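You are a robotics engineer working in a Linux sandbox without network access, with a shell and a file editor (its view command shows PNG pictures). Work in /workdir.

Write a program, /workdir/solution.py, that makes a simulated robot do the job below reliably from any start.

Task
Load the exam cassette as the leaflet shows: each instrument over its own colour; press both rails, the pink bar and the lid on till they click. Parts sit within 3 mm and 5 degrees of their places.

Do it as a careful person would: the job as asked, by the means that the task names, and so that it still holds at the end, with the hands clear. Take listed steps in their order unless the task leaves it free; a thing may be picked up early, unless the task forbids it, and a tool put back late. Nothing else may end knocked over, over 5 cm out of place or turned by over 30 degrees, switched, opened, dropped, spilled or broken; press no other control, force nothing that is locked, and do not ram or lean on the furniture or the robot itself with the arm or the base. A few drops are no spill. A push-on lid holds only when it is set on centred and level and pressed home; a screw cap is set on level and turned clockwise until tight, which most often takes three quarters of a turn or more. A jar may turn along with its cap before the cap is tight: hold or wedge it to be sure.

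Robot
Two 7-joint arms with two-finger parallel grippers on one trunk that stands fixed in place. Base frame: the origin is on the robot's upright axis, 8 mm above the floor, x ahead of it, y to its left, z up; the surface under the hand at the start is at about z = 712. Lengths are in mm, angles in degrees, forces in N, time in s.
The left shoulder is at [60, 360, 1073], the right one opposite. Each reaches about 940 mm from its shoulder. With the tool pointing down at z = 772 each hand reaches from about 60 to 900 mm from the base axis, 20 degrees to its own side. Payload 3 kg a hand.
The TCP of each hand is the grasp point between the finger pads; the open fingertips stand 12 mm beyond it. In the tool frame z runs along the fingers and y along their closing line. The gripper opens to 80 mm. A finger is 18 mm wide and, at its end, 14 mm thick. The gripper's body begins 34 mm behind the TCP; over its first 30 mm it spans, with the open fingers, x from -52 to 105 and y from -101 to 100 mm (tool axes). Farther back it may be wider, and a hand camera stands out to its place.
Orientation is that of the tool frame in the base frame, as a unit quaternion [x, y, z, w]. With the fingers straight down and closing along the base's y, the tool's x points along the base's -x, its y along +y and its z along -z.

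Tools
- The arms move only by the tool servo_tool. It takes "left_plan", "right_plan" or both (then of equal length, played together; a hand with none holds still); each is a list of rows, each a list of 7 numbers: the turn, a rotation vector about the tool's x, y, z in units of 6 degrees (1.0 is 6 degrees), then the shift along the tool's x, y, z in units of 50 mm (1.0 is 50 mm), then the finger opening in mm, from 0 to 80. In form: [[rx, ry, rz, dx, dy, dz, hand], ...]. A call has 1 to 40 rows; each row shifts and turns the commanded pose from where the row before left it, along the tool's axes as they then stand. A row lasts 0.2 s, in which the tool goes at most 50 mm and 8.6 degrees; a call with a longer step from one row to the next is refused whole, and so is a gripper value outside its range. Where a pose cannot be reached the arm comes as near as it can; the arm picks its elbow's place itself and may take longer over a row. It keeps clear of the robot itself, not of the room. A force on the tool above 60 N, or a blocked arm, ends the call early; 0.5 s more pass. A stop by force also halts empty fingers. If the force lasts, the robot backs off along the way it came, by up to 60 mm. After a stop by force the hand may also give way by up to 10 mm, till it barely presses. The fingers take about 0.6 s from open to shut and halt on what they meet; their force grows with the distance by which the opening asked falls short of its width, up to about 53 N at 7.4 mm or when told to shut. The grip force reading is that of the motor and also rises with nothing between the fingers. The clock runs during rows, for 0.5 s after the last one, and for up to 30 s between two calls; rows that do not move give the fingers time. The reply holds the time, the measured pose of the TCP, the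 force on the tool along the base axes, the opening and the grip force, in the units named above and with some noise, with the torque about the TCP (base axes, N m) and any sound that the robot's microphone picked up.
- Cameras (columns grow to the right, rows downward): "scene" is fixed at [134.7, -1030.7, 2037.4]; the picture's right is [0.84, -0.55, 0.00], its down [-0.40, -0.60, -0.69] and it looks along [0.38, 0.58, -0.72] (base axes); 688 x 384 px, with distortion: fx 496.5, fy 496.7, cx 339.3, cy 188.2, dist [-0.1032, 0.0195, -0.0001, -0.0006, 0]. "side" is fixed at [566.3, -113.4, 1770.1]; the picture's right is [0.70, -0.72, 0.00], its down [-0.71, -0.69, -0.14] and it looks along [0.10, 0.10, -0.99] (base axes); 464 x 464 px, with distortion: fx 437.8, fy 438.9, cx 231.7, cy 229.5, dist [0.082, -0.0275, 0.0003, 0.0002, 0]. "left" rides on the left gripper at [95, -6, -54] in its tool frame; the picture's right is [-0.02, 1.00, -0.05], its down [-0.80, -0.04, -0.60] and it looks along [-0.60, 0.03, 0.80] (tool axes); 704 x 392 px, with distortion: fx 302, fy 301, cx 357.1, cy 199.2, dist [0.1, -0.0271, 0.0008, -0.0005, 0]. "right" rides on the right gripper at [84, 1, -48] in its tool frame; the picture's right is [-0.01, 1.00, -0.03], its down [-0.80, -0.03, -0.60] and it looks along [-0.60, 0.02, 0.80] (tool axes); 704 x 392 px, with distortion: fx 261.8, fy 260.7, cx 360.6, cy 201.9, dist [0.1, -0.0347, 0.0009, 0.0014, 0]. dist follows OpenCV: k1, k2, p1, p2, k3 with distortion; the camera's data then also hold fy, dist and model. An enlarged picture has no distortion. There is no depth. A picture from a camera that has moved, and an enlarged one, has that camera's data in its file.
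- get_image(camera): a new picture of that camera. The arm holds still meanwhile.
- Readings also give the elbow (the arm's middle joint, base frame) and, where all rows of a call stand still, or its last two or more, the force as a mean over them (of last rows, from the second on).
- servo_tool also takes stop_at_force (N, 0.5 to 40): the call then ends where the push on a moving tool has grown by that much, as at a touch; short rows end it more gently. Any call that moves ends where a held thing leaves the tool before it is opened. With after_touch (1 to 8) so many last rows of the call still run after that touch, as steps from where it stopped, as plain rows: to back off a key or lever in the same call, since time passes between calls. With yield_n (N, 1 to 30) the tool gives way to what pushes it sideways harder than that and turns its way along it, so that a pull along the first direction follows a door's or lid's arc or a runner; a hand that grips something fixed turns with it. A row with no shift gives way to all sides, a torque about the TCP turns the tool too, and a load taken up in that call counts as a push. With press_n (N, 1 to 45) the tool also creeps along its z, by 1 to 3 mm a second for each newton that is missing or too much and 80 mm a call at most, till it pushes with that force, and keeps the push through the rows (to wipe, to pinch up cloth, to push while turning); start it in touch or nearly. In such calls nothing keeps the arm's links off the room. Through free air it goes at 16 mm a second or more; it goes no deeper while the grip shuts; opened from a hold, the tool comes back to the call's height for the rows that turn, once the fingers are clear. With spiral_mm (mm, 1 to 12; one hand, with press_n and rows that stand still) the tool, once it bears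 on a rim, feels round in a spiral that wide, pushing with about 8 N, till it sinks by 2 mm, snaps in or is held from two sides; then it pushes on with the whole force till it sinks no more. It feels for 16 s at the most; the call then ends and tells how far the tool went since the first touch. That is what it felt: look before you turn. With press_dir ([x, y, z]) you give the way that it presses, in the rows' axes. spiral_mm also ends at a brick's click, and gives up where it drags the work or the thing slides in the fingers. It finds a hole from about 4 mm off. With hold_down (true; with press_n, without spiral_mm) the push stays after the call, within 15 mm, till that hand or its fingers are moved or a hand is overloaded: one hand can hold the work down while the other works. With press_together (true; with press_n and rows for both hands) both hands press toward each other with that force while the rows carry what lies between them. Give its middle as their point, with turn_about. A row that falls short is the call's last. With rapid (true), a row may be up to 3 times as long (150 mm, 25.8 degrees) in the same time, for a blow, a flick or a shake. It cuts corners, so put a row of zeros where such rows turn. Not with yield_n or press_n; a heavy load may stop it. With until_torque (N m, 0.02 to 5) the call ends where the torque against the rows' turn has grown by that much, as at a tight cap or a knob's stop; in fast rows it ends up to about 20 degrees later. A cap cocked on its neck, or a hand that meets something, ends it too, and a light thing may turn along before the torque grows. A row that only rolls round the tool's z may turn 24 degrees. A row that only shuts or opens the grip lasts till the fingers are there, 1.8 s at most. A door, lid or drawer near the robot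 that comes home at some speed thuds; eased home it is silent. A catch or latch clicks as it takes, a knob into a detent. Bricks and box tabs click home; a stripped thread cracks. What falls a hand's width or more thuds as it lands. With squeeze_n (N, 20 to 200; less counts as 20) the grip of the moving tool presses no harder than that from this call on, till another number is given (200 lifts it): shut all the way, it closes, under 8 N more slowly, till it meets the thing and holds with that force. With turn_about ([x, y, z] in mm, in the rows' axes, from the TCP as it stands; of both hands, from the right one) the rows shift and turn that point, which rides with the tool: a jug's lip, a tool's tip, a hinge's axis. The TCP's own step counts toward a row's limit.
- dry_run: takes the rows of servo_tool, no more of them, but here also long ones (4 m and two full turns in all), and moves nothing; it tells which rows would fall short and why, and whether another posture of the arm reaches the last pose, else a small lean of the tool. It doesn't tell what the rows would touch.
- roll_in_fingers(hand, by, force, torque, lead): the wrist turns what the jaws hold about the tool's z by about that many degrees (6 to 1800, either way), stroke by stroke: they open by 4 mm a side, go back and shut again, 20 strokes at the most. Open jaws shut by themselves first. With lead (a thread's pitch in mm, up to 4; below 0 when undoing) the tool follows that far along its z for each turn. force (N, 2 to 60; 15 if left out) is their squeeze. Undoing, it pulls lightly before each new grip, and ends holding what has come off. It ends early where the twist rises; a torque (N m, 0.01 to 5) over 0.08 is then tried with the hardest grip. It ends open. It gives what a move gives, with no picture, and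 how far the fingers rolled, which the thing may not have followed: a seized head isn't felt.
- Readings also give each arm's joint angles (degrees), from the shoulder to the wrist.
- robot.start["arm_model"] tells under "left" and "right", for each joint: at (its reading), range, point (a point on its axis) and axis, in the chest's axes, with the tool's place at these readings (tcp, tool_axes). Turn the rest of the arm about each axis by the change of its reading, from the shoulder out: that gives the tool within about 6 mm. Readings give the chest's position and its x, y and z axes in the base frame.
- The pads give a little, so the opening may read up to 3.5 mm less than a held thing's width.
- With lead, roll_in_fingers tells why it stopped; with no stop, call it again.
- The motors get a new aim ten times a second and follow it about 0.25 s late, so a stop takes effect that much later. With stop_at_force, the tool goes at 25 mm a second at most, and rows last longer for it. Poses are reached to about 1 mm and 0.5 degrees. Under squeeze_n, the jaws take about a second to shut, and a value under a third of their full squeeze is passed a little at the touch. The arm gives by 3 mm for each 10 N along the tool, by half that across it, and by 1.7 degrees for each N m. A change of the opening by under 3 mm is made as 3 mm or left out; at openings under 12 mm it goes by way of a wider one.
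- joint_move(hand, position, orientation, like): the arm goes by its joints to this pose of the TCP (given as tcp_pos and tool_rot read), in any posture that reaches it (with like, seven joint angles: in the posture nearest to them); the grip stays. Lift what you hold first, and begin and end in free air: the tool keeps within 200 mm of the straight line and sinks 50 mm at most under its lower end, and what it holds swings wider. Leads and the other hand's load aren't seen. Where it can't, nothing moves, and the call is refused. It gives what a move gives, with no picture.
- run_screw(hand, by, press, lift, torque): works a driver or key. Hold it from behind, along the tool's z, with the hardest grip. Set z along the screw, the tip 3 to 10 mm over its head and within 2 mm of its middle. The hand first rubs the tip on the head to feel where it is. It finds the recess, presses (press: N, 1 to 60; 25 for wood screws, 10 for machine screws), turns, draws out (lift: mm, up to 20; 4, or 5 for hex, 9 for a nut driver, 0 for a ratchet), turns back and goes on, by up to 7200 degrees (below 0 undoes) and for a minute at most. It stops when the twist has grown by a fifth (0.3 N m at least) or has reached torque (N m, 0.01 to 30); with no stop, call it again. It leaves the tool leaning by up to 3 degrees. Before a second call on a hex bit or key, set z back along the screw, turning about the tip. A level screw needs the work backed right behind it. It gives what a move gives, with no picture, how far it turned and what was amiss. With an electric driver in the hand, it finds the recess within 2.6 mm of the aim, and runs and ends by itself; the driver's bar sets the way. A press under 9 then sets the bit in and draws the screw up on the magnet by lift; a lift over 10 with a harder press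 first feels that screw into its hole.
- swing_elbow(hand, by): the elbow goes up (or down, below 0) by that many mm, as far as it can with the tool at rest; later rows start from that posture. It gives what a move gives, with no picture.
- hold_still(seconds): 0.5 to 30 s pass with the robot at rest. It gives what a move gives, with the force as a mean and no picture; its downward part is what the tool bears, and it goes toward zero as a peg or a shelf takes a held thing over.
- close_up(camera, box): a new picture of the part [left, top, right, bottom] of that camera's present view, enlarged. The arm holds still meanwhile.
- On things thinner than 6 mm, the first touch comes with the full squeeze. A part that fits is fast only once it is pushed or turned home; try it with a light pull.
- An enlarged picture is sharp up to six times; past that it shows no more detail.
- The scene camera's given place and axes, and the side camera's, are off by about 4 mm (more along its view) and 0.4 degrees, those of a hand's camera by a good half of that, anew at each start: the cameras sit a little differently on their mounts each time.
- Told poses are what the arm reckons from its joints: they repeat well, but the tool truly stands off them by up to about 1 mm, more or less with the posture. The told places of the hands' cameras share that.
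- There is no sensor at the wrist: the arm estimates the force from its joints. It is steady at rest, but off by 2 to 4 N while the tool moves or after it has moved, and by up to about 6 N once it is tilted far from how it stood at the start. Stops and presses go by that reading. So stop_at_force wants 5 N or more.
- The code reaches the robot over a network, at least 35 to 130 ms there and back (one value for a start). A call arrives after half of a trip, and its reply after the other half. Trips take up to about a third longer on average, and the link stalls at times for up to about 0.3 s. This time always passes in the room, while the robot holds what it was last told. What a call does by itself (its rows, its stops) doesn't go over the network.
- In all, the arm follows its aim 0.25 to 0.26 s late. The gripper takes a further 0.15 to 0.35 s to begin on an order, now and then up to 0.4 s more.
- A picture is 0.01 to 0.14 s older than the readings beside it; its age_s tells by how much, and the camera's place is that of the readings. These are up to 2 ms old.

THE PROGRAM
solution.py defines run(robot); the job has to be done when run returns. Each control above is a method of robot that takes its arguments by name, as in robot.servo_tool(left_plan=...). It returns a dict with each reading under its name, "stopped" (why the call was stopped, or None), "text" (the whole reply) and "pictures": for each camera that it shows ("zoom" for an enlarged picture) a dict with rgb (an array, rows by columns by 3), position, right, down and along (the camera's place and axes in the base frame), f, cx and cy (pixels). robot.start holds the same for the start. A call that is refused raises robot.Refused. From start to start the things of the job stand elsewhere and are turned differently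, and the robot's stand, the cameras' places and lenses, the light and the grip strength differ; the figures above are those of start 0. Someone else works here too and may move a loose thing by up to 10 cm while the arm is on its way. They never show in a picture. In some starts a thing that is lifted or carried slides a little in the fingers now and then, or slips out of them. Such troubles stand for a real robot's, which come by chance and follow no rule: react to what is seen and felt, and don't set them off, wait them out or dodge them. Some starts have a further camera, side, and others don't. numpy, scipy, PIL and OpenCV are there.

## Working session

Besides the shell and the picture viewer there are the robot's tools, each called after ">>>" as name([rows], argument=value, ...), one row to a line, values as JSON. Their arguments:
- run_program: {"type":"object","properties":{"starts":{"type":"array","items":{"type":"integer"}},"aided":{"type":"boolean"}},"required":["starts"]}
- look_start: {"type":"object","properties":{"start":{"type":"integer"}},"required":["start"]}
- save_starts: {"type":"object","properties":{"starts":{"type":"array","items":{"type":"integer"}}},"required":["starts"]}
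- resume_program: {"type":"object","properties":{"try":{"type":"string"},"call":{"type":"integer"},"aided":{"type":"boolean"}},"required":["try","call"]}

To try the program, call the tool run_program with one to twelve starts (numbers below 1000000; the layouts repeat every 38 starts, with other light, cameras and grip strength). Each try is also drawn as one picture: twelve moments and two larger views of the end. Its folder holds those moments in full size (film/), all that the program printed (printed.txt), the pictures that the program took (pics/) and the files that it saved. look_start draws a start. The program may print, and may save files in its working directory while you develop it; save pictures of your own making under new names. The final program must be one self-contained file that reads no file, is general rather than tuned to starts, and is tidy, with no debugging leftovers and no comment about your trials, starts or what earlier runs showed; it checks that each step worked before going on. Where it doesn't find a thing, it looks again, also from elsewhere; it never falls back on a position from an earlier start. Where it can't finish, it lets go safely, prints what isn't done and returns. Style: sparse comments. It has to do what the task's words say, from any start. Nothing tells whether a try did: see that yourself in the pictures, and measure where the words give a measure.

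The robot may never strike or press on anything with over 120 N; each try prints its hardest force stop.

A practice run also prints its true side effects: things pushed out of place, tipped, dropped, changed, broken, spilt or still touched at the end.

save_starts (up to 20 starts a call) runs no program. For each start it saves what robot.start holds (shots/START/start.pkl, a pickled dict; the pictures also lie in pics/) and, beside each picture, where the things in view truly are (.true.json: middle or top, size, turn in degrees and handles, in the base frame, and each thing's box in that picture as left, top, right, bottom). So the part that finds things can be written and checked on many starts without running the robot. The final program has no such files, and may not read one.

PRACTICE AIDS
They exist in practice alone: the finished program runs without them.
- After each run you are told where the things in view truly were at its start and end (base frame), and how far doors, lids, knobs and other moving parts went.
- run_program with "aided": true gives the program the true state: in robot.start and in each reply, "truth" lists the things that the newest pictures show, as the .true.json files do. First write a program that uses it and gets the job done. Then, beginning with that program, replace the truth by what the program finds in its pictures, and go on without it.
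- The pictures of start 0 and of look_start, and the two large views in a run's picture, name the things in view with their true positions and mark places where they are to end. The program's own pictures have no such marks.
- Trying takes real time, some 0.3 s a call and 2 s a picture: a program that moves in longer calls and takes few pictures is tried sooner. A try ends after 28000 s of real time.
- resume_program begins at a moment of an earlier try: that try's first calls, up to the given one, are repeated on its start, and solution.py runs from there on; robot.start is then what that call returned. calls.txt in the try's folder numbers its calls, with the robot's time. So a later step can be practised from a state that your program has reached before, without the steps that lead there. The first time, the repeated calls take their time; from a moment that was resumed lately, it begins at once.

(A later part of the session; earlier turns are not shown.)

```bash
cd /workdir; cat mk.sh; wc -l src/*.py; cat src/a_geom.py src/b_cam.py src/c_arm.py
```

```text
#!/bin/bash
cd /workdir
if [ "$1" = final ]; then cat src/*.py > solution.py; else cat src/*.py dev/debug.py "$@" > solution.py; fi
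python3 -c "import ast;ast.parse(open('solution.py').read())" && wc -l solution.py
  110 src/a_geom.py
   81 src/b_cam.py
  147 src/c_arm.py
  134 src/d_fit.py
  290 src/e_parts.py
   82 src/f_find.py
  576 src/g_job.py
 1420 total
"""Loads the exam cassette: two rails, eight instruments, the hold-down bar and the lid."""
import contextlib
import itertools
import re

import cv2
import numpy as np
from scipy.optimize import least_squares, linear_sum_assignment
from scipy.spatial.transform import Rotation

X, Y, Z = np.eye(3)


# ---------------------------------------------------------------- geometry

def first(items):
    return items[0]


def vec(*values):
    return np.array(values, float)


def norm(v):
    return np.linalg.norm(v, axis=-1)


def unit(v):
    return v / np.maximum(norm(v), 1e-9)[..., None]


def flat(v):
    return v * vec(1, 1, 0)


def turn(degrees):
    return Rotation.from_rotvec(degrees, degrees=True).as_matrix()


def turn_of(R):
    return Rotation.from_matrix(R).as_rotvec(degrees=True)


def heading(v):
    return np.degrees(np.arctan2(v[1], v[0]))


def wrap(angle, period=360):
    return (angle + period / 2) % period - period / 2


def swing(a, b):
    """The shortest turn, as a rotation vector, that takes direction a to direction b."""
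    axis = np.cross(a, b)
    return unit(axis) * np.degrees(np.arctan2(norm(axis), a @ b))


def grid(xs, ys, zs):
    return np.array(list(itertools.product(xs, ys, zs)), float)


def cloud(low, high, spacing=4):
    """Points all over the top and the bottom of a box."""
    xs, ys = (np.linspace(low[i], high[i], int((high[i] - low[i]) / spacing) + 2) for i in (0, 1))
    return grid(xs, ys, {low[2], high[2]})


def axes(x, z):
    """Axes with x as given and z as near to the given one as it can be."""
    y = unit(np.cross(z, x))
    return np.column_stack([unit(x), y, np.cross(unit(x), y)])


class Pose:
    def __init__(self, p=(0, 0, 0), R=None):
        self.p = np.array(p, float)
        self.R = np.eye(3) if R is None else R
        self.x, self.y, self.z = self.R.T

    def __call__(self, points):
        return np.asarray(points, float) @ self.R.T + self.p

    def __mul__(self, other):
        return Pose(self(other.p), self.R @ other.R)

    def __add__(self, shift):
        return Pose(self.p + shift, self.R)

    def inv(self):
        return Pose(-self.p @ self.R, self.R.T)

    def local(self, points):
        return (points - self.p) @ self.R

    def nudged(self, six):
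        return self * Pose(six[:3], turn(six[3:6]))

    def turned(self, degrees, about=None):
        about = self.p if about is None else about
        R = turn(degrees)
        return Pose(about + R @ (self.p - about), R @ self.R)


def level(p, yaw):
    return Pose(p, turn(Z * yaw))


HALF_TURN = level((0, 0, 0), 180)


# ---------------------------------------------------------------- cameras

def told_pose(picture):
    axes = np.column_stack([picture["right"], picture["down"], picture["along"]])
    return Pose(picture["position"], Rotation.from_matrix(axes).as_matrix())


def to_pixels(lens, points):
    depth = np.maximum(points[..., 2], 1)
    x, y = points[..., 0] / depth, points[..., 1] / depth
    if "dist" in lens:
        k1, k2, p1, p2, k3 = lens["dist"]
        r = np.minimum(x * x + y * y, 3)
        gain = 1 + r * (k1 + r * (k2 + r * k3))
        x, y = (x * gain + 2 * p1 * x * y + p2 * (r + 2 * x * x),
                y * gain + 2 * p2 * x * y + p1 * (r + 2 * y * y))
    return np.stack([lens["cx"] + lens["f"] * x, lens["cy"] + lens.get("fy", lens["f"]) * y], -1)


def balanced(rgb):
    """The picture scaled so that its prevailing light grey becomes (1, 1, 1)."""
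    pixels = rgb[::4, ::4].reshape(-1, 3) + 1.0
    pixels = pixels[pixels.max(1) < 250] if (pixels.max(1) < 250).mean() > 0.2 else pixels
    pixels = pixels[pixels.min(1) >= np.percentile(pixels.min(1), 65)]
    tint = np.log(pixels / pixels[:, 1:2])
    grey = np.median(tint, 0)
    for width in (0.12, 0.08, 0.05):
        weight = np.exp(-(norm(tint - grey) / width) ** 2) + 1e-9
        grey = weight @ tint / weight.sum()
    return (rgb / (weight @ pixels / weight.sum())).astype(np.float32)


class View:
    """One picture, with the place of the camera and of the hand that carries it."""

    def __init__(self, picture, fix=None, tool=None, gap=80):
        self.lens, self.tool, self.gap = picture, tool, gap
        self.fix = np.zeros(6) if fix is None else fix
        self.told = told_pose(picture)
        self.rgb = cv2.GaussianBlur(balanced(picture["rgb"]), (0, 0), 0.7)
        self.size = vec(*self.rgb.shape[1::-1])

    @property
    def pose(self):
        return self.told.nudged(self.fix)

    def project(self, points):
        return to_pixels(self.lens, self.pose.local(points))

    def shows(self, points, border=3):
        uv = self.project(points)
        ahead = self.pose.local(points)[..., 2] > 10
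        return ahead & (uv >= border).all(-1) & (uv < self.size - border - 1).all(-1)

    def sample(self, uv):
        maps = np.atleast_2d(uv[..., 0]).astype(np.float32), np.atleast_2d(uv[..., 1]).astype(np.float32)
        colours = cv2.remap(self.rgb, *maps, cv2.INTER_LINEAR, borderMode=cv2.BORDER_REPLICATE)
        return colours.reshape(*uv.shape[:-1], 3)

    def colour_at(self, points):
        return np.where(self.shows(points, 0)[..., None], self.sample(self.project(points)), 1)


class Camera:
    def __init__(self, robot, name, tool):
        self.robot, self.name = robot, name
        self.lens = robot.start["pictures"][name]
        self.mount = tool.inv() * told_pose(self.lens)
        self.fix = np.zeros(6)

    def shoot(self, tool, gap, points=None):
        """A new view, enlarged to the given points if there are any."""
        if points is None:
            return View(self.robot.get_image(camera=self.name)["pictures"][self.name], self.fix, tool, gap)
        uv = to_pixels(self.lens, (tool * self.mount).nudged(self.fix).local(points))
        size = vec(*self.lens["rgb"].shape[1::-1]) - 1
        low = np.clip(uv.min(0), 0, size - 60)
        corners = [int(v) for v in (*low, *np.clip(uv.max(0), low + 60, size))]
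        return View(self.robot.close_up(camera=self.name, box=corners)["pictures"]["zoom"], self.fix, tool, gap)


# ---------------------------------------------------------------- arms

TIP = 12.2
FACING_DOWN = turn(X * 180)
HAND = [((-32, -101, -110), (32, 101, -34)), ((-52, -25, -110), (112, 25, -34))]
HAND_CORNERS = np.vstack([grid(*zip(*block)) for block in HAND])


class Stuck(Exception):
    pass


class Mishap(Exception):
    """A step went wrong in a way that calls for another look and another try."""


def aim(yaw, direction=-Z):
    """Tool axes with the fingers along direction; at yaw 0 the camera is on the robot's side."""
    return turn(swing(-Z, unit(direction))) @ turn(Z * (yaw + 180)) @ FACING_DOWN


def clearance(tool, points, opening=None):
    """About how far the hand, with its fingers if an opening is given, stays from the nearest of the points."""
    points = tool.local(points)
    points[:, 1] = abs(points[:, 1])
    blocks = [box(*block) for block in HAND] + (finger(opening) if opening else [])
    return min((points @ block[:, :3].T - block[:, 3]).max(1).min() for block in blocks)


class Arm:
    STRETCH = 712
    WRIST_BACK, WRIST_ASIDE = 207, 88
    UPRIGHT = [0, -15, 0, 150, 0, 40, 0]

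    def __init__(self, robot, side):
        self.robot, self.side = robot, side
        self.sign = 1 if side == "left" else -1
        self.shoulder = vec(*robot.start["chest position"]) + robot.start["arm_model"][side]["point"][0]
        self.rest = Pose((450, 450 * self.sign, 950), aim(0))
        self.opening, self.load, self.hold, self.clicked = 80, None, None, False
        self.read(robot.start)
        self.camera = Camera(robot, side, self.pose)

    def read(self, reply):
        side = self.side
        self.pose = Pose(reply[side + "_tcp_pos"], Rotation.from_quat(reply[side + "_tool_rot"]).as_matrix())
        self.gap, self.stopped = reply[side + "_finger_gap"], reply["stopped"]
        self.wound_up = max(abs(angle) for angle in reply[side + "_joint angles"][0:3:2]) > 100
        self.clicked |= bool(re.search("heard:.*(snap|click)", reply["text"]))

    def shoot(self, points=None):
        return self.camera.shoot(self.pose, self.gap, points)

    def outward(self, p):
        return unit(flat(p - self.shoulder))

    def twist(self, pose):
        """The lean of the tool, its yaw within the wrist's range, and how far that is from mid-range."""
        lean = swing(-Z, pose.z)
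        middle = heading(self.outward(pose.p - pose.z * self.WRIST_BACK)) - 45 * self.sign
        off = wrap(heading(-turn(-lean) @ pose.x) - middle)
        return lean, middle + off, abs(off)

    def strain(self, pose):
        """How awkward a tool pose is for this arm; infinite if it is out of reach."""
        to_shoulder = pose.local(self.shoulder) + Z * self.WRIST_BACK
        slack = self.STRETCH - np.hypot(to_shoulder[2], norm(to_shoulder[:2]) - self.WRIST_ASIDE)
        twist = self.twist(pose)[2] if slack > 0 else 180
        return max(0, 1 - slack / 16) * 3 + (twist / 150) ** 4 if twist < 152 else np.inf

    def view_pose(self, target, distance, yaw, floor, lean=0):
        """The least awkward tool pose whose camera sees target, with its strain."""
        sight = self.camera.mount.p + distance * turn(-Y * 31) @ Z
        options = []
        for extra in range(0, 50, 5):
            R = aim(yaw, self.outward(target) * np.tan(np.radians(lean + extra)) - Z)
            pose = self.raised(Pose(target - R @ sight, R), floor)
            options.append((self.strain(pose) + extra / 10, pose))
        return min(options, key=first)

    def raised(self, pose, floor):
        outline = [HAND_CORNERS, grid((-9, 9), (-self.opening / 2 - 15, self.opening / 2 + 15), [TIP])]
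        if self.load:
            outline.append(self.hold(self.load.hull))
        return pose + Z * max(0, floor - pose(np.vstack(outline))[:, 2].min())

    def path(self, a, b, step):
        (lean0, yaw0, _), (lean1, yaw1, _) = self.twist(a), self.twist(b)
        count = int(max(norm(b.p - a.p) / step, np.hypot(norm(lean1 - lean0), yaw1 - yaw0) / 6.5)) + 1
        return [Pose(a.p + t * (b.p - a.p), turn(lean0 + t * (lean1 - lean0)) @ aim(yaw0 + t * (yaw1 - yaw0)))
                for t in np.arange(1, count + 1) / count]

    def follow(self, poses, **options):
        steps = [a.inv() * b for a, b in zip([self.pose, *poses], poses)]
        rows = [[float(v) for v in (*turn_of(step.R) / 6, *step.p / 50, self.opening)] for step in steps]
        for start in range(0, len(rows), 40):
            self.read(self.robot.servo_tool(**{self.side + "_plan": rows[start:start + 40]}, **options))
            if self.stopped:
                break
        if self.load and (self.gap < 4 or "left the tool" in (self.stopped or "")):
            part, self.load = self.load, None
            part.pose = level((*(self.pose * self.hold).p[:2], part.pose.p[2]), heading((self.pose * self.hold).x))
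            raise Mishap(f"the {part.name} slipped out")

    def move(self, pose, step=15):
        self.follow(self.path(self.pose, pose, step) + [pose])

    def travel(self, pose, floor):
        """Goes to pose, with the hand and its load above floor on the way."""
        up, over = self.raised(self.pose, floor), self.raised(pose, floor)
        across = [self.raised(p, floor) for p in self.path(up, over, 25 if self.load else 36)]
        self.follow(self.path(self.pose, up, 15) + [up] + across + self.path(over, pose, 15) + [pose])
        if self.stopped or norm(self.pose.p - pose.p) > 8:
            raise Mishap(f"the {self.side} arm fell short")

    def park(self, floor):
        """Goes out of the other arm's way and brings the elbow back upright."""
        self.travel(self.rest, floor)
        with contextlib.suppress(self.robot.Refused):
            self.read(self.robot.joint_move(hand=self.side, position=self.rest.p.tolist(), like=self.UPRIGHT,
                                            orientation=Rotation.from_matrix(self.rest.R).as_quat().tolist()))

    def settle(self, pose, within=0.4):
        """Homes in on pose. The arm ignores tiny steps, so each correction goes by way of a larger one."""
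        for attempt in range(16):
            shift, degrees = pose.p - self.pose.p, turn_of(pose.R @ self.pose.R.T)
            askew = abs(degrees[2]) > within or norm(degrees) > 0.6
            if attempt and not askew and abs(shift @ pose.y) < within and norm(shift) < 0.8:
                return
            gain = 1 if attempt < 2 else 0.4
            goal = self.pose.turned(degrees * gain * askew) + shift * gain
            self.follow([goal.turned(Z * 1.4 * askew) + Z * (3 + max(0, -shift[2])), goal, goal, goal])

    def feel(self, pose, step=5):
        """Goes toward pose until something pushes back; tells how far from it the tool ends."""
        way = unit(pose.p - self.pose.p)
        self.follow(self.path(self.pose, pose, step), stop_at_force=7)
        return (pose.p - self.pose.p) @ way

    def press(self, force):
        self.follow([self.pose] * 10, press_n=force, press_dir=[float(v) for v in -self.pose.R[2]])

    def fingers(self, opening, squeeze=200):
        self.opening, self.load = min(opening, 80), None
        self.follow([self.pose] * 3, squeeze_n=squeeze)
```

```bash
cd /workdir; cat src/d_fit.py src/e_parts.py
```

```text
# ---------------------------------------------------------------- fitting shapes to pictures

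def line(a, b, outward, count, kind=0):
    """Edge samples between a and b, as rows of point, tangent, outward direction and kind."""
    a, b = vec(*a), vec(*b)
    points = a + (np.arange(count)[:, None] + 0.5) / count * (b - a)
    return np.hstack([points, np.tile([*unit(b - a), *outward, kind], (count, 1))])


def frame(centre, a, b, counts, kind=0, sense=1):
    """Edge samples round a level rectangle with half sides a and b."""
    c, rows = vec(*centre), []
    for s in (-1, 1):
        rows.append(line(c + vec(-0.85 * a, s * b, 0), c + vec(0.85 * a, s * b, 0), Y * s * sense, counts[0], kind))
        rows.append(line(c + vec(s * a, -0.85 * b, 0), c + vec(s * a, 0.85 * b, 0), X * s * sense, counts[1], kind))
    return np.vstack(rows)


def box(low, high):
    """A convex block, as rows (normal, offset) of its faces."""
    return np.column_stack([np.vstack([np.eye(3), -np.eye(3)]), [*high, *-vec(*low)]])


def hidden(blocks, eye, points, beyond=1.0):
    """Which of the sight lines from eye to points pass through a block."""
    result = np.zeros(len(points), bool)
    for block in blocks:
        rate = (points - eye) @ block[:, :3].T
        t = (block[:, 3] - block[:, :3] @ eye) / np.where(abs(rate) < 1e-9, 1e-9, rate)
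        enter = np.where(rate <= -1e-9, t, 0).max(1)
        leave = np.where(rate > -1e-9, t, beyond).min(1)
        result |= enter < np.minimum(leave, beyond) - 1e-4
    return result


def finger(opening):
    """The blocks of the finger on the tool's +y side."""
    y = opening / 2
    taper = [*unit(vec(0, 1, 0.55)), unit(vec(0, 1, 0.55)) @ vec(0, y + 15, -6)]
    return [box((-9, y - 0.7, -7), (9, y + 15, TIP)), np.vstack([box((-11, y + 6, -45), (11, y + 27, -5)), taper])]


def in_sight(view, points, covers=()):
    """Which points the view shows, given the fingers and covers, a list of (blocks, pose)."""
    if view.tool is not None:
        blocks = [block + vec(0, 0, 0, 0.7) for block in finger(view.gap)]
        covers = [*covers, (blocks, view.tool), (blocks, view.tool * HALF_TURN)]
    seen = view.shows(points)
    for blocks, pose in covers:
        seen &= ~hidden(blocks, pose.local(view.pose.p), pose.local(points))
    return seen


class Match:
    """Where one view shows the edges of a shape, sought within window mm of their places."""

    def __init__(self, view, shape, pose, window, covers=(), offset=Pose()):
        pose = pose * offset
        edges = shape.edges(pose.local(view.pose.p), pose.R[2])
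        edges = edges[in_sight(view, pose(edges[:, :3]), covers)]
        self.view, self.points, self.kind = view, offset(edges[:, :3]), edges[:, 9].astype(int)
        places = pose(edges[:, :3])
        uv = view.project(places)
        self.normal = unit(view.project(places + edges[:, 3:6] @ pose.R.T * 0.2) - uv)[:, ::-1] * vec(1, -1)
        outward = view.project(places + edges[:, 6:9] @ pose.R.T * 0.2) - uv
        self.normal *= np.where((outward * self.normal).sum(1) < 0, -1, 1)[:, None]
        self.pixel = view.pose.local(places)[:, 2] / view.lens["f"]
        self.target, self.found = uv, np.zeros(len(uv), bool)
        if len(uv):
            self.search(shape.contrast(view, pose), uv, window)

    def search(self, contrast, uv, window):
        span = np.maximum(window / self.pixel, 3)
        t = np.linspace(-1, 1, 2 * int(np.clip(span.max() * 1.2, 10, 45)) + 1)
        offsets = t * span[:, None]
        normal = self.normal[:, None]
        spots = uv[:, None] + offsets[..., None] * normal
        inner, outer = self.view.sample(spots - 1.5 * normal), self.view.sample(spots + 1.5 * normal)
        strength = contrast(inner, outer, self.kind, window <= 1)
        best = (strength * (1 - 0.4 * t * t)).argmax(1)[:, None]
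        peak = np.take_along_axis(strength, best, 1)
        weight = np.clip(strength - 0.6 * peak, 0, None) * (abs(offsets - np.take_along_axis(offsets, best, 1)) < 4)
        shift = (weight * offsets).sum(1) / (weight.sum(1) + 1e-9)
        self.target = uv + shift[:, None] * self.normal
        self.found = (peak[:, 0] > 0.04) & (abs(t[best[:, 0]]) < 0.99)

    def misses(self, pose, scale=1.0):
        gaps = self.view.project(pose(self.points * scale)) - self.target
        return ((gaps * self.normal).sum(1) * self.pixel)[self.found]


def all_misses(matches, pose, scale=1.0):
    return np.concatenate([match.misses(pose, scale) for match in matches])


def solve(misses, x, give, width):
    """Robust Gauss-Newton steps; give is how far each unknown is expected to be from zero."""
    for _ in range(4):
        r = misses(x)
        J = np.column_stack([(misses(x + step) - r) / 1e-3 for step in np.eye(len(x)) * 1e-3])
        w = 0.5 / (1 + (r / width) ** 2) ** 2
        x = x - np.linalg.solve(J.T @ (J * w[:, None]) + np.diag(give ** -2.0), J.T @ (w * r) + x * give ** -2.0)
    return x


def agreement(matches, pose):
    """The share of the visible edges that the views show at their places."""
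    hits = sum((abs(m.misses(pose)) < np.maximum(0.5, m.pixel[m.found])).sum() for m in matches)
    return hits / max(sum(len(m.found) for m in matches), 20)


def match_all(shape, pose, views, window, covers=()):
    covers = [*covers, *shape.covers(pose)] if hasattr(shape, "covers") else covers
    return [Match(view, member, pose, window, covers, offset) for view in views for member, offset in shape.members]


def fit(shape, poses, views, give, covers=(), enough=0.8, windows=(6, 4, 2.5, 1.5, 0.8)):
    """The pose at which the views show the shape best, sought from each of poses, and how well they do."""
    best, most = None, 0
    for pose in poses:
        upright = Pose(pose.p, axes(pose.x, Z))
        roll, x = upright.inv() * pose, np.zeros(6)
        for window in windows:
            matches = match_all(shape, pose, views, window, covers)
            x = solve(lambda v: all_misses(matches, upright.nudged(v) * roll), x, vec(*give), window * 0.6)
            pose = upright.nudged(x) * roll
        share = agreement(matches, pose)
        if share > most + 0.02:
            best, most = pose, share
        if most >= enough:
            break
    return best, most


# ---------------------------------------------------------------- the kit (mm at scale 1)

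COLOURS = {"red": (0.90, 0.24, 0.26), "orange": (1.20, 0.70, 0.28), "yellow": (1.25, 1.10, 0.28),
           "green": (0.35, 0.85, 0.50), "blue": (0.32, 0.58, 1.10), "purple": (0.70, 0.48, 1.00),
           "black": (0.20, 0.20, 0.21), "white": (1.25, 1.25, 1.27)}
PALETTE = np.array(list(COLOURS.values()))
SLOTS = (np.arange(8) - 3.5) * 24
RAIL_Y, NECK, FLOOR, RIM = 42.5, 50.5, 4.0, 38.0


class Marks:
    """Edges on a surface; steps gives, for each kind, the change of colour toward the inside."""

    def __init__(self, rows, scale=1.0, steps=None):
        self.rows, self.steps = np.vstack(rows), steps
        self.rows[:, :3] *= scale

    def edges(self, eye, up):
        return self.rows

    def contrast(self, view, pose):
        if self.steps is None:
            return lambda inner, outer, kind, fine: norm(inner - outer)
        return lambda inner, outer, kind, fine: ((inner - outer) * unit(self.steps)[kind][:, None]).sum(-1)


class Slots(Marks):
    def edges(self, eye, up):
        return self.rows[((eye - self.rows[:, :3]) * self.rows[:, 6:9]).sum(1) > -8]


def finger_pads(gap):
    rows = []
    for s in (-1, 1):
        y = s * (gap / 2 + vec(1.5, 7, 8, 8.7, 9.8))
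        rows += [line((8.7, y[4], -4), (8.7, y[4], 6), Y * s, 14), line((-6, y[3], -5.6), (6, y[3], -5.6), Y * s, 10),
                 line((8.7, y[0], 9.5), (8.7, y[2], 9.5), Z, 8), line((-8.7, y[0], -5.6), (-8.7, y[1], -5.6), -Z, 8)]
    return Marks(rows, steps=-np.ones((1, 3)))


class Part:
    """A part, known by the coloured body that the fingers take: they close along its y, and its z is up."""
    OUTLINE, LIT_OUTLINE, CREASE = range(3)
    shades, tolerance = (0.35, 1.35), 0.17
    rolls = (0,)
    slides = grid((0, 3), (0, 10, -10, 22, -22), (0, 8, -8))
    turns = (Pose(), HALF_TURN)
    squeeze, play, distance, drop = 200, 14, 240, 0
    clicks, clicked = True, False
    pose = origin = seat = None

    def __init__(self, scale, seats):
        self.scale = scale
        self.half = vec(*self.size) * scale
        self.stand = self.half[2]
        self.seats = [level(vec(*place) * scale, yaw) for *place, yaw in seats]
        self.members = [(self, Pose())]
        self.hull = cloud(-self.half, self.half)

    def off_colour(self, rgb, colour=None, shades=None):
        colour = self.colour if colour is None else colour
        shade = np.clip(rgb @ colour / (colour @ colour), *(shades or self.shades))
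        return norm(rgb - shade[..., None] * colour)

    def likeness(self, rgb):
        return np.exp(-(self.off_colour(rgb) / (self.tolerance * norm(rgb) + 0.03)) ** 2)

    def spine(self, pose):
        return pose(np.outer(np.linspace(-0.9, 0.9, 41), self.half * (self.half == self.half.max())))

    def contrast(self, view, pose):
        body = view.colour_at(self.spine(pose))
        body = body[self.likeness(body) > 0.2]
        colour = unit(np.median(body, 0)) * np.percentile(norm(body), 75) if len(body) > 5 else self.colour

        def contrast(inner, outer, kind, fine):
            outlines = [self.off_colour(outer, colour, shades) - self.off_colour(inner, colour, shades) * (1 if fine else 1.6)
                        for shades in (self.shades, (0.85, 1.5))]
            return np.choose(kind[:, None], [*outlines, (inner - outer)[..., 1]])
        return contrast

    def settled(self, pose):
        """The plainest of the poses in which the part looks the same."""
        return pose * HALF_TURN if self.pose is not None and pose.x @ self.pose.x < 0 else pose

    def grasps(self, pose, holds=None):
        """Ways to take the part from above, as (cost, tool pose, width), the plainest first."""
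        face = max((pose.z, -pose.z, pose.y, -pose.y), key=lambda normal: normal[2])
        width, height = self.half[1:] if abs(face @ pose.z) > 0.5 else self.half[:0:-1]
        roll = swing(face, axes(pose.x, Z)[:, 2])
        options = []
        for share, way, tilt, (rank, hold) in itertools.product((0, 0.35, 0.7, 1) if norm(roll) > 4 else (1,), (1, -1),
                                                                range(-42, 43, 7), enumerate(holds or self.holds)):
            over = Pose(pose.p, axes(pose.x * way, turn(roll * share) @ face))
            grip, gap = self.grip(hold, FACING_DOWN @ turn(Y * tilt), min(self.depth, height - 2), 2 * width)
            options.append((abs(tilt) / 10 + 0.6 * rank + share * norm(roll) / 8, over * grip, gap))
        return sorted(options, key=first)

    def grip(self, hold, R, depth, width):
        return Pose((hold * self.scale, 0, TIP - depth), R), width


class Prism(Part):
    """A body made of convex outlines in x and z, drawn out along y."""
    rounding, samples_across = 0, 3

    def __init__(self, scale, seats):
        super().__init__(scale, seats)
        outline, pieces = self.profile()
        w = self.half[1] - self.rounding
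        self.blocks = []
        for piece in pieces:
            corners, normals = self.sides(piece)
            faces = np.column_stack([normals, (corners * normals).sum(1)])
            self.blocks.append(np.vstack([faces, [*Y, w], [*-Y, w]]) - vec(0, 0, 0, 0.1))
        rows = []
        corners, normals = self.sides(outline)
        for a, b, n, before in zip(corners, np.roll(corners, -1, 0), normals, np.roll(normals, 1, 0)):
            runs = [(a + Y * w * s, b + Y * w * s, Y * s) for s in (-1, 1)]
            if np.cross(n, before) @ Y > 0:
                runs.append((a - Y * w, a + Y * w, before))
            for start, end, other in runs:
                count = self.samples_across if other is before else int(norm(end - start) / 5) + 1
                samples = line(start, end, unit(n + other), count)
                rows.append(np.hstack([samples, np.tile([*n, *other], (len(samples), 1))]))
        self.rows = np.vstack(rows)

    def profile(self):
        outline = vec((-1, -1), (1, -1), (1, 1), (-1, 1)) * (self.half[::2] - self.rounding)
        return outline, [outline]

    @staticmethod
    def sides(outline):
        corners = np.insert(np.array(outline, float), 1, 0, axis=1)
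        return corners, unit(np.cross(Y, np.roll(corners, -1, 0) - corners))

    def edges(self, eye, up):
        """The outline, and the creases where a face lit from above meets a shaded one."""
        points, tangent, outward = self.rows[:, :3], self.rows[:, 3:6], self.rows[:, 6:9]
        faces = self.rows[:, 10:].reshape(-1, 2, 3)
        light = faces @ up
        facing = np.where(light < -0.25, -1, np.einsum("nfc,nc->nf", faces, unit(eye - points)))
        aside = unit(np.cross(points - eye, tangent))
        aside *= np.sign((aside * outward).sum(1))[:, None]
        lit = light[np.arange(len(light)), facing.argmax(1)] > 0.5
        rim = facing.prod(1) < 0
        free = rim & ~hidden(self.blocks, eye, points + 0.6 * aside, 9)
        step = light[:, 0] - light[:, 1]
        keep = np.where(rim, free | lit, (facing.min(1) > 0.15) & (abs(step) > 0.35))
        keep &= ~hidden(self.blocks, eye, points)
        places = points + self.rounding * np.where(rim[:, None], aside, outward)
        darker = np.where(rim[:, None], aside, (faces[:, 1] - faces[:, 0]) * np.sign(step)[:, None])
        kind = np.where(free, np.where(lit, self.LIT_OUTLINE, self.OUTLINE), self.CREASE)
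        return np.column_stack([places, tangent, darker, kind])[keep]


class Rail(Prism):
    name, colour, size = "rail", vec(0.14, 0.72, 0.72), (103, 6, 9.5)
    rolls = (0, 90, -90, 115, -115, 180)
    depth, holds = 5, (0, 24, -24, 48, -48)

    def __init__(self, scale):
        super().__init__(scale, [(0, y, FLOOR + 9.5, 0) for y in (RAIL_Y, -RAIL_Y)])

    def profile(self):
        notch = vec((7, 9.5), (4, 5.5), (4, 0.5), (-4, 0.5), (-4, 5.5), (-7, 9.5))
        top = np.vstack([[(103, 0.5), (103, 5.5), (103, 9.5)], *[notch + (x, 0) for x in SLOTS[::-1]],
                         [(-103, 9.5), (-103, 5.5), (-103, 0.5)]]) * self.scale
        foot = vec((-103, -9.5), (103, -9.5)) * self.scale
        return [*foot, *top[2:-2]], [[*foot, top[0], top[-1]], *top.reshape(-1, 6, 2)]


class Bar(Prism):
    name, colour, size = "pink bar", vec(1.1, 0.62, 0.82), (103, 7, 5.5)
    rounding, samples_across, tolerance, rolls = 1.2, 20, 0.13, (0, 90, 25, -25)
    depth, holds = 2.5, (32, 45, 0)

    def __init__(self, scale):
        super().__init__(scale, [(0, 0, 29.5, 0)])

    def settled(self, pose):
        return super().settled(pose.turned(pose.x * 180) if pose.z[2] < 0 else pose)


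class Lid(Prism):
    name, colour, size = "lid", vec(0.42, 0.70, 0.62), (7, 28, 9)
    rounding, samples_across, tolerance, play = 2.5, 10, 0.11, 20
    depth, holds = 6.5, (0,)

    def __init__(self, scale):
        super().__init__(scale, [(0, 0, RIM + 12, 90)])
        slots = [frame((x, y, -9), 26.7, 2.8, (5, 2)) for x in (-49.8, 49.8) for y in np.arange(-88, 89, 16)]
        self.members.append((Slots(slots, scale), Pose()))
        self.stand = 19 * scale
        self.hull = np.vstack([self.hull, cloud(vec(-96.5, -110.5, -19) * scale, vec(96.5, 110.5, -9) * scale, 10)])


class Instrument(Part):
    size = (33.8, 5.8, 5.8)
    squeeze, play, distance, drop, clicks = 30, 7, 160, 6, False
    depth, holds, slides = 3.5, (0, 18, -18, -NECK, NECK), grid([0], [0], (0, 6, -6, 12, -12))

    def __init__(self, scale, colour, slot):
        super().__init__(scale, [(slot, 0, FLOOR + 13.4, 90)])
        self.name, self.colour = colour + " instrument", vec(*COLOURS[colour])
        self.shades = {"white": (0.72, 1.4), "black": (0.2, 1.3)}.get(colour, (0.45, 1.3))
        if abs(slot) == SLOTS[-1]:
            self.holds = (-NECK,) if colour == "red" else (-NECK, NECK)
        shaft = vec(78, 3, 3) * scale
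        self.blocks = [box(-self.half, self.half), box(-shaft, shaft)]
        self.hull = np.vstack([self.hull, cloud(-shaft, shaft)])

    def edges(self, eye, up):
        length, radius, _ = self.half
        toward = unit(eye * vec(0, 1, 1))
        aside = np.cross(X, toward)
        rows = []
        for s in (-1, 1):
            rim = radius * unit(s * aside + toward * radius / norm(eye[1:]))
            rows.append(line(rim - X * length * 0.8, rim + X * length * 0.8, s * aside, 30))
            end = X * s * length + toward * radius * 0.62
            shoulder = X * s * length * 0.83 + toward * radius
            end = max(end, shoulder, key=lambda point: s * unit(point - eye)[0])
            rows.append(line(end - aside * 1.5, end + aside * 1.5, X * s, 10))
        return np.vstack(rows)

    def settled(self, pose):
        return super().settled(Pose(pose.p, axes(pose.x, Z)))

    def grip(self, hold, R, depth, width):
        """Beside a wall the fingers only have room if they hold the thin neck, which they do with their edges."""
        if abs(hold) < NECK:
            return super().grip(hold, R, depth, width)
        return Pose(X * hold * self.scale, R) * Pose((6 * np.sign(hold), 0, depth - TIP)), 7.2 * self.scale

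    def bedded(self, views, seat):
        """The instrument's pose, if the views show bare metal in both its notches and its handle between them."""
        necks = np.array([view.colour_at(seat(grid((-46, -43, -40, 40, 43, 46), [0], [2]) * self.scale)) for view in views])
        metal = (necks[..., 0] > 0.65 * necks[..., 1]).reshape(-1, 3).sum(1).min() >= 2
        coloured = min(np.median(self.likeness(view.colour_at(self.spine(seat)))) for view in views) > 0.1
        pose, share = fit(Ends(self), [seat], views, (4, 0.01, 0.01, 0.01, 1, 0.01), windows=(4, 2, 1.2))
        return pose if metal and coloured and share > 0.6 else None


class Ends:
    """Only the two ends of a handle; they show even over a patch of the handle's own colour."""

    def __init__(self, part):
        self.part, self.contrast, self.members = part, part.contrast, [(self, Pose())]

    def edges(self, eye, up):
        rows = self.part.edges(eye, up)
        return rows[abs(rows[:, 6]) > 0.5]


class Cassette:
    """The open cassette with what has been put into it. Its origin is under the middle of its floor."""

    def __init__(self, pose, scale, order):
        self.pose, self.scale, self.order = pose, scale, order
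        self.contents = []
        a, b, h = vec(107, 93, RIM) * scale
        sides = [((-a, -b, 0), (a, 3 - b, h)), ((-a, b - 3, 0), (a, b, h)), ((-a, -b, 0), (3 - a, b, h)),
                 ((a - 3, -b, 0), (a, b, h)), ((-a, -10, 0), (12 - a, 10, h - 6)), ((a - 12, -10, 0), (a, 10, h - 6))]
        self.blocks = [box(*side) for side in sides]
        self.hull = np.vstack([cloud((*low[:2], high[2]), high) for low, high in sides])

    def rim(self):
        return self.pose(self.hull)

    def filling(self):
        return self.pose(np.vstack([Z * FLOOR] + [part.seat(part.hull) for part in self.contents]))

    def is_free(self, place):
        return all(norm(flat(part.seat.p - place)) > 5 for part in self.contents)

    @property
    def members(self):
        rows = [frame((x, 0, FLOOR), 8.05, 27.05, (2, 7), i) for i, x in enumerate(SLOTS) if self.is_free(X * x * self.scale)]
        for y in (-RAIL_Y, RAIL_Y):
            if self.is_free(Y * y * self.scale):
                rows += [frame((0, y, FLOOR), 93, 6.4, (14, 1), 8), frame((0, y, FLOOR), 90.8, 4.2, (14, 1), 8, -1)]
        steps = np.vstack([PALETTE[self.order] - vec(0.70, 0.73, 0.77), vec(-0.6, -0.1, -0.1)])
        printed = [(Marks(rows, self.scale, steps), Pose())] if rows else []
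        return printed + [(part, part.seat) for part in self.contents if part.clicks]

    def covers(self, pose):
        return [(self.blocks, pose)] + [(part.blocks, pose * part.seat) for part in self.contents]
```

```bash
cd /workdir; cat src/f_find.py; cat dev/x_roll.py; cat dev/debug.py
```

```text
# ---------------------------------------------------------------- searching pictures

CELL = 2


def ground_map(view, centre, reach):
    """The view as seen from straight above, on the level of centre."""
    steps = np.arange(-reach, reach + 1, CELL)
    points = centre + steps[None, :, None] * X + steps[:, None, None] * Y
    return points, view.colour_at(points)


def crossing(views, points):
    """The point nearest to the sight lines from the views through the points, and its distance from them."""
    across = [np.eye(3) - np.outer(ray, ray) for ray in unit(np.array(points) - [view.pose.p for view in views])]
    point = np.linalg.lstsq(sum(across), sum(a @ p for a, p in zip(across, points)), rcond=None)[0]
    return point, max(norm(a @ (point - p)) for a, p in zip(across, points))


def spot_strip(view, centre, reach):
    """The empty cassette, if the view shows its row of eight colours."""
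    points, rgb = ground_map(view, centre + Z * FLOOR, reach)
    labels = (unit(rgb) @ unit(PALETTE[:7]).T).argmax(-1)
    blobs = []
    for label in range(6):
        _, _, stats, middles = cv2.connectedComponentsWithStats((labels == label).astype(np.uint8))
        areas = stats[:, cv2.CC_STAT_AREA] * CELL ** 2
        blobs += [points[0, 0] + vec(*middle, 0) * CELL for middle in middles[(areas > 400) & (areas < 1400)]]
    samples = SLOTS[:, None, None] * X + grid((-4, 4), (-20, 0, 20), [FLOOR])
    best, least = None, 0.33
    for a, b in itertools.permutations(blobs, 2):
        apart = int(round(norm(b - a) / 23.2))
        scale = norm(b - a) / max(apart, 1) / 24
        if apart < 2 or b[1] > a[1] or not 0.85 < scale < 1.1:
            continue
        for slot in SLOTS[:8 - apart]:
            pose = level(a - unit(b - a) * slot * scale - Z * FLOOR, heading(b - a))
            colours = view.colour_at(pose(samples * scale))
            costs = norm(colours[:, :, None] * PALETTE.mean() / colours.mean() - PALETTE).mean(1)
            slots, order = linear_sum_assignment(costs)
            if costs[slots, order].mean() < least:
                best, least = Cassette(pose, scale, order), costs[slots, order].mean()
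    return best


def spot(view, part, centre, reach, count=3):
    """Level poses, with scores, at which the view shows a streak of the part's colour and size."""
    points, rgb = ground_map(view, centre, reach)
    like = part.likeness(rgb).astype(np.float32)
    _, width, length = np.sort(part.half)
    end, flank = int(length / CELL), int(round((2.2 * width - 2.5) / CELL))
    middle = ((len(like) - 1) / 2,) * 2
    scores, yaws = np.zeros_like(like), np.zeros_like(like)
    for yaw in np.arange(0, 180, 280 / length):
        matrix = cv2.getRotationMatrix2D(middle, yaw, 1)
        turned = cv2.warpAffine(like, matrix, like.shape)
        body, cap = cv2.blur(turned, (2 * end + 1, 3)), cv2.blur(turned, (7, 5))
        beside = (np.roll(body, flank, 0) + np.roll(body, -flank, 0)) / 2
        beyond = np.maximum(np.roll(cap, end + 5, 1), np.roll(cap, -end - 5, 1))
        score = cv2.warpAffine(body - beside - 0.4 * beyond, matrix, like.shape, flags=cv2.WARP_INVERSE_MAP)
        yaws[score > scores] = yaw
        scores = np.maximum(scores, score)
    found = []
    while len(found) < count and scores.max() > 0.12:
        peak = np.unravel_index(scores.argmax(), scores.shape)
        found.append((scores[peak], level(points[peak], yaws[peak] + 90 * (part.half[1] == length))))
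        scores[(abs(level(points[peak], yaws[peak]).local(points)) < (1.3 * length, 16, 1)).all(-1)] = 0
    return found


def guesses(part, views, centre, reach):
    """Rough poses of the part from the streaks that two views have in common."""
    pairs = itertools.product(*[spot(view, part, centre, reach) for view in views])
    for (_, a), (_, b) in sorted(pairs, key=lambda pair: sum(norm(pose.p - centre) / 100 - score for score, pose in pair)):
        b = b * HALF_TURN if a.x @ b.x < 0 else b
        middle, gap = crossing(views, [a.p, b.p])
        if gap < 12 and abs(middle[2] - centre[2]) < 45 and a.x @ b.x > 0.85:
            back, front = (crossing(views, [a(X * x), b(X * x)])[0] for x in (-part.half[0], part.half[0]))
            for roll, along in itertools.product(part.rolls, (a.x + b.x, front - back)):
                yield Pose(middle, axes(along, Z) @ turn(X * roll))


def _review(self):
    C = self.cassette.pose; k = self.cassette.scale; rows = []
    arm = self.arms[0]; arm.opening = 80
    target = C((0, -68 * k, 17.4 * k)); ims = []
    for s in (-1, 1):
        self.go(arm, arm.view_pose(target + C.x * s * 95 + C.y * 55, 230, heading(C.y), self.floor)[1])
        v = arm.shoot(); self.track_cassette([v]); P = self.cassette.pose
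        v = arm.shoot(P(grid((-100, 100), (-85, -45), [17]) * k))
        A, B = np.meshgrid(np.arange(-95, 95, 1 / 9), np.arange(-48, -82, -1 / 9))
        ims.append(v.colour_at(P(np.stack([A, B, 0 * A + 17.4], -1) * k)).mean(-1))
    im = np.clip(np.stack([ims[0], ims[1], ims[1]], -1) * 230, 0, 255).astype(np.uint8)
    cv2.imwrite('tips.png', im)
    v = arm.shoot(P(grid((-100, -50), (50, 90), [17]) * k)); cv2.imwrite('mirror.png', cv2.resize(v.lens['rgb'][::-1, ::-1, ::-1], (240, len(im) // 2)))
    raise Stuck('experiment over')
Job.review = _review


# ---- development only
import pickle, sys, traceback
np.set_printoptions(suppress=True, linewidth=200, precision=1)
LOG = dict(shots=[], fits=[], joints=[]); OUT = []; CALLS = [0]; JOB = [None]
_print = print
def say(*a): OUT.append(f'[{CALLS[0]}] ' + ' '.join(str(x) for x in a))
def print(*a): say('##', *a); _print(f'[{CALLS[0]}]', *a)
def _shoot(self, tool, gap, points=None, old=Camera.shoot):
    v = old(self, tool, gap, points); CALLS[0] += 1; v.n = CALLS[0]
    LOG['shots'].append(dict(n=v.n, side=self.name, pic={a: b for a, b in v.lens.items() if a != 'rgb'}, p=tool.p, R=tool.R, gap=gap, fix=v.fix, zoom=points is not None))
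    return v
Camera.shoot = _shoot
def _read(self, reply, old=Arm.read):
    if hasattr(self, 'pose'): CALLS[0] += 1
    old(self, reply)
    extra = [l[:170] for l in reply['text'].split('\n') if not l.startswith(('left_', 'right_', 'chest', 'clock', 'left joints', 'right joints')) and 'as much as was asked' not in l]
    LOG['joints'].append((CALLS[0], self.side, reply[self.side + '_joint angles'], self.pose.p, self.pose.R, reply[self.side + '_ft_force']))
    if extra and CALLS[0]: say('  text', self.side, extra, 'gap', self.gap)
Arm.read = _read
def _feel(self, pose, step=5, old=Arm.feel):
    r = old(self, pose, step); say('  feel', self.side, sys._getframe(1).f_code.co_name, round(r, 1), 'STOP' if self.stopped else '', (self.pose.p - pose.p) @ JOB[0].home.R); return r
Arm.feel = _feel
def _settle(self, pose, within=0.4, old=Arm.settle):
    n = CALLS[0]; old(self, pose, within); say('  settle', CALLS[0] - n, ' '.join(f'{v:.2f}' for v in (*pose.local(self.pose.p), turn_of(self.pose.R @ pose.R.T)[2])))
Arm.settle = _settle
def _press(self, force, old=Arm.press):
    z = self.pose.p[2]; old(self, force); say('  press', force, round(self.pose.p[2] - z, 1), self.clicked)
Arm.press = _press
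def _fingers(self, opening, squeeze=200, old=Arm.fingers):
    p = self.pose; old(self, opening, squeeze); say('  fingers', self.side, round(opening, 1), self.gap, p.local(self.pose.p), turn_of(self.pose.R @ p.R.T))
Arm.fingers = _fingers
def fit(shape, poses, views, give, covers=(), old=fit, **kw):
    used = []
    def gen():
        for p in poses: used.append(p); yield p
    pose, share = old(shape, gen(), views, give, covers, **kw)
    shape = getattr(shape, 'part', shape); name = getattr(shape, 'name', 'cassette'); who = sys._getframe(1).f_code.co_name
    d = used[0].inv() * pose if pose is not None else Pose()
    say('  fit', who, name, [v.n for v in views], f'{share:.2f} x{len(used)}', d.p, turn_of(d.R))
    LOG['fits'].append(dict(who=who, name=name, views=[v.n for v in views], share=share, starts=[(p.p, p.R) for p in used], pose=pose and (pose.p, pose.R), give=give, kw=kw, k=shape.scale,
                            covers=[(b, p.p, p.R) for b, p in covers], contents=[(c.name, c.seat.p, c.seat.R) for c in getattr(shape, 'contents', [])]))
    return pose, share
def _wrap(name, before=None, after=None):
    old = getattr(Job, name)
    def f(self, *a):
        if before: say(name, *before(self, *a))
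        r = old(self, *a)
        if after: say(name, *after(self, r, *a))
        return r
    setattr(Job, name, f)
def _loc(j, pose): return 'none' if pose is None else f'{j.home.local(pose.p)} yaw {heading(pose.x) - heading(j.home.x):.0f} tilt {np.degrees(np.arccos(min(1, pose.z[2]))):.0f}'
_wrap('calibrate', after=lambda j, r, arm, _: (arm.side, r and (r.pose.p, round(heading(r.pose.x), 2), round(r.scale, 4), r.order), arm.camera.fix))
_wrap('survey', after=lambda j, r: [f'\n      {p.name} {_loc(j, p.pose)}' for p in j.parts])
_wrap('pick', lambda j, p, plan: (p.name, _loc(j, p.pose), f'cost {plan[0]:.1f}', *((plan[1].side, 'lean', round(norm(plan[1].twist(plan[2])[0])), 'yaw', round(plan[1].twist(plan[2])[1]), 'at', plan[2].local(p.pose.p)) if plan[1] else ())))
_wrap('is_seated', after=lambda j, r, p: (p.name, r, *min(((j.cassette.pose.local(p.pose.p) - s.p, turn_of((j.cassette.pose * s * w).R.T @ p.pose.R)) for s in p.seats for w in p.turns), key=lambda e: norm(e[0]) + norm(e[1]))))
for _n in ('turn_up', 'set_aside'): _wrap(_n, lambda j, p: (p.name,))
_wrap('fetch_cassette', after=lambda j, r: (r, _loc(j, j.cassette.pose)))
_wrap('return_cassette', after=lambda j, r: (r, _loc(j, j.cassette.pose)))
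_wrap('let_go', lambda j, arm, play: (arm.load.name, _loc(j, arm.pose * arm.hold)))
_wrap('do', lambda j: (JOB.__setitem__(0, j) or '',))
def run(robot, old=run):
    try:
        old(robot)
    finally:
        open('trace.txt', 'w').write('\n'.join(OUT) + '\n'); pickle.dump(LOG, open('log.pkl', 'wb'))
```

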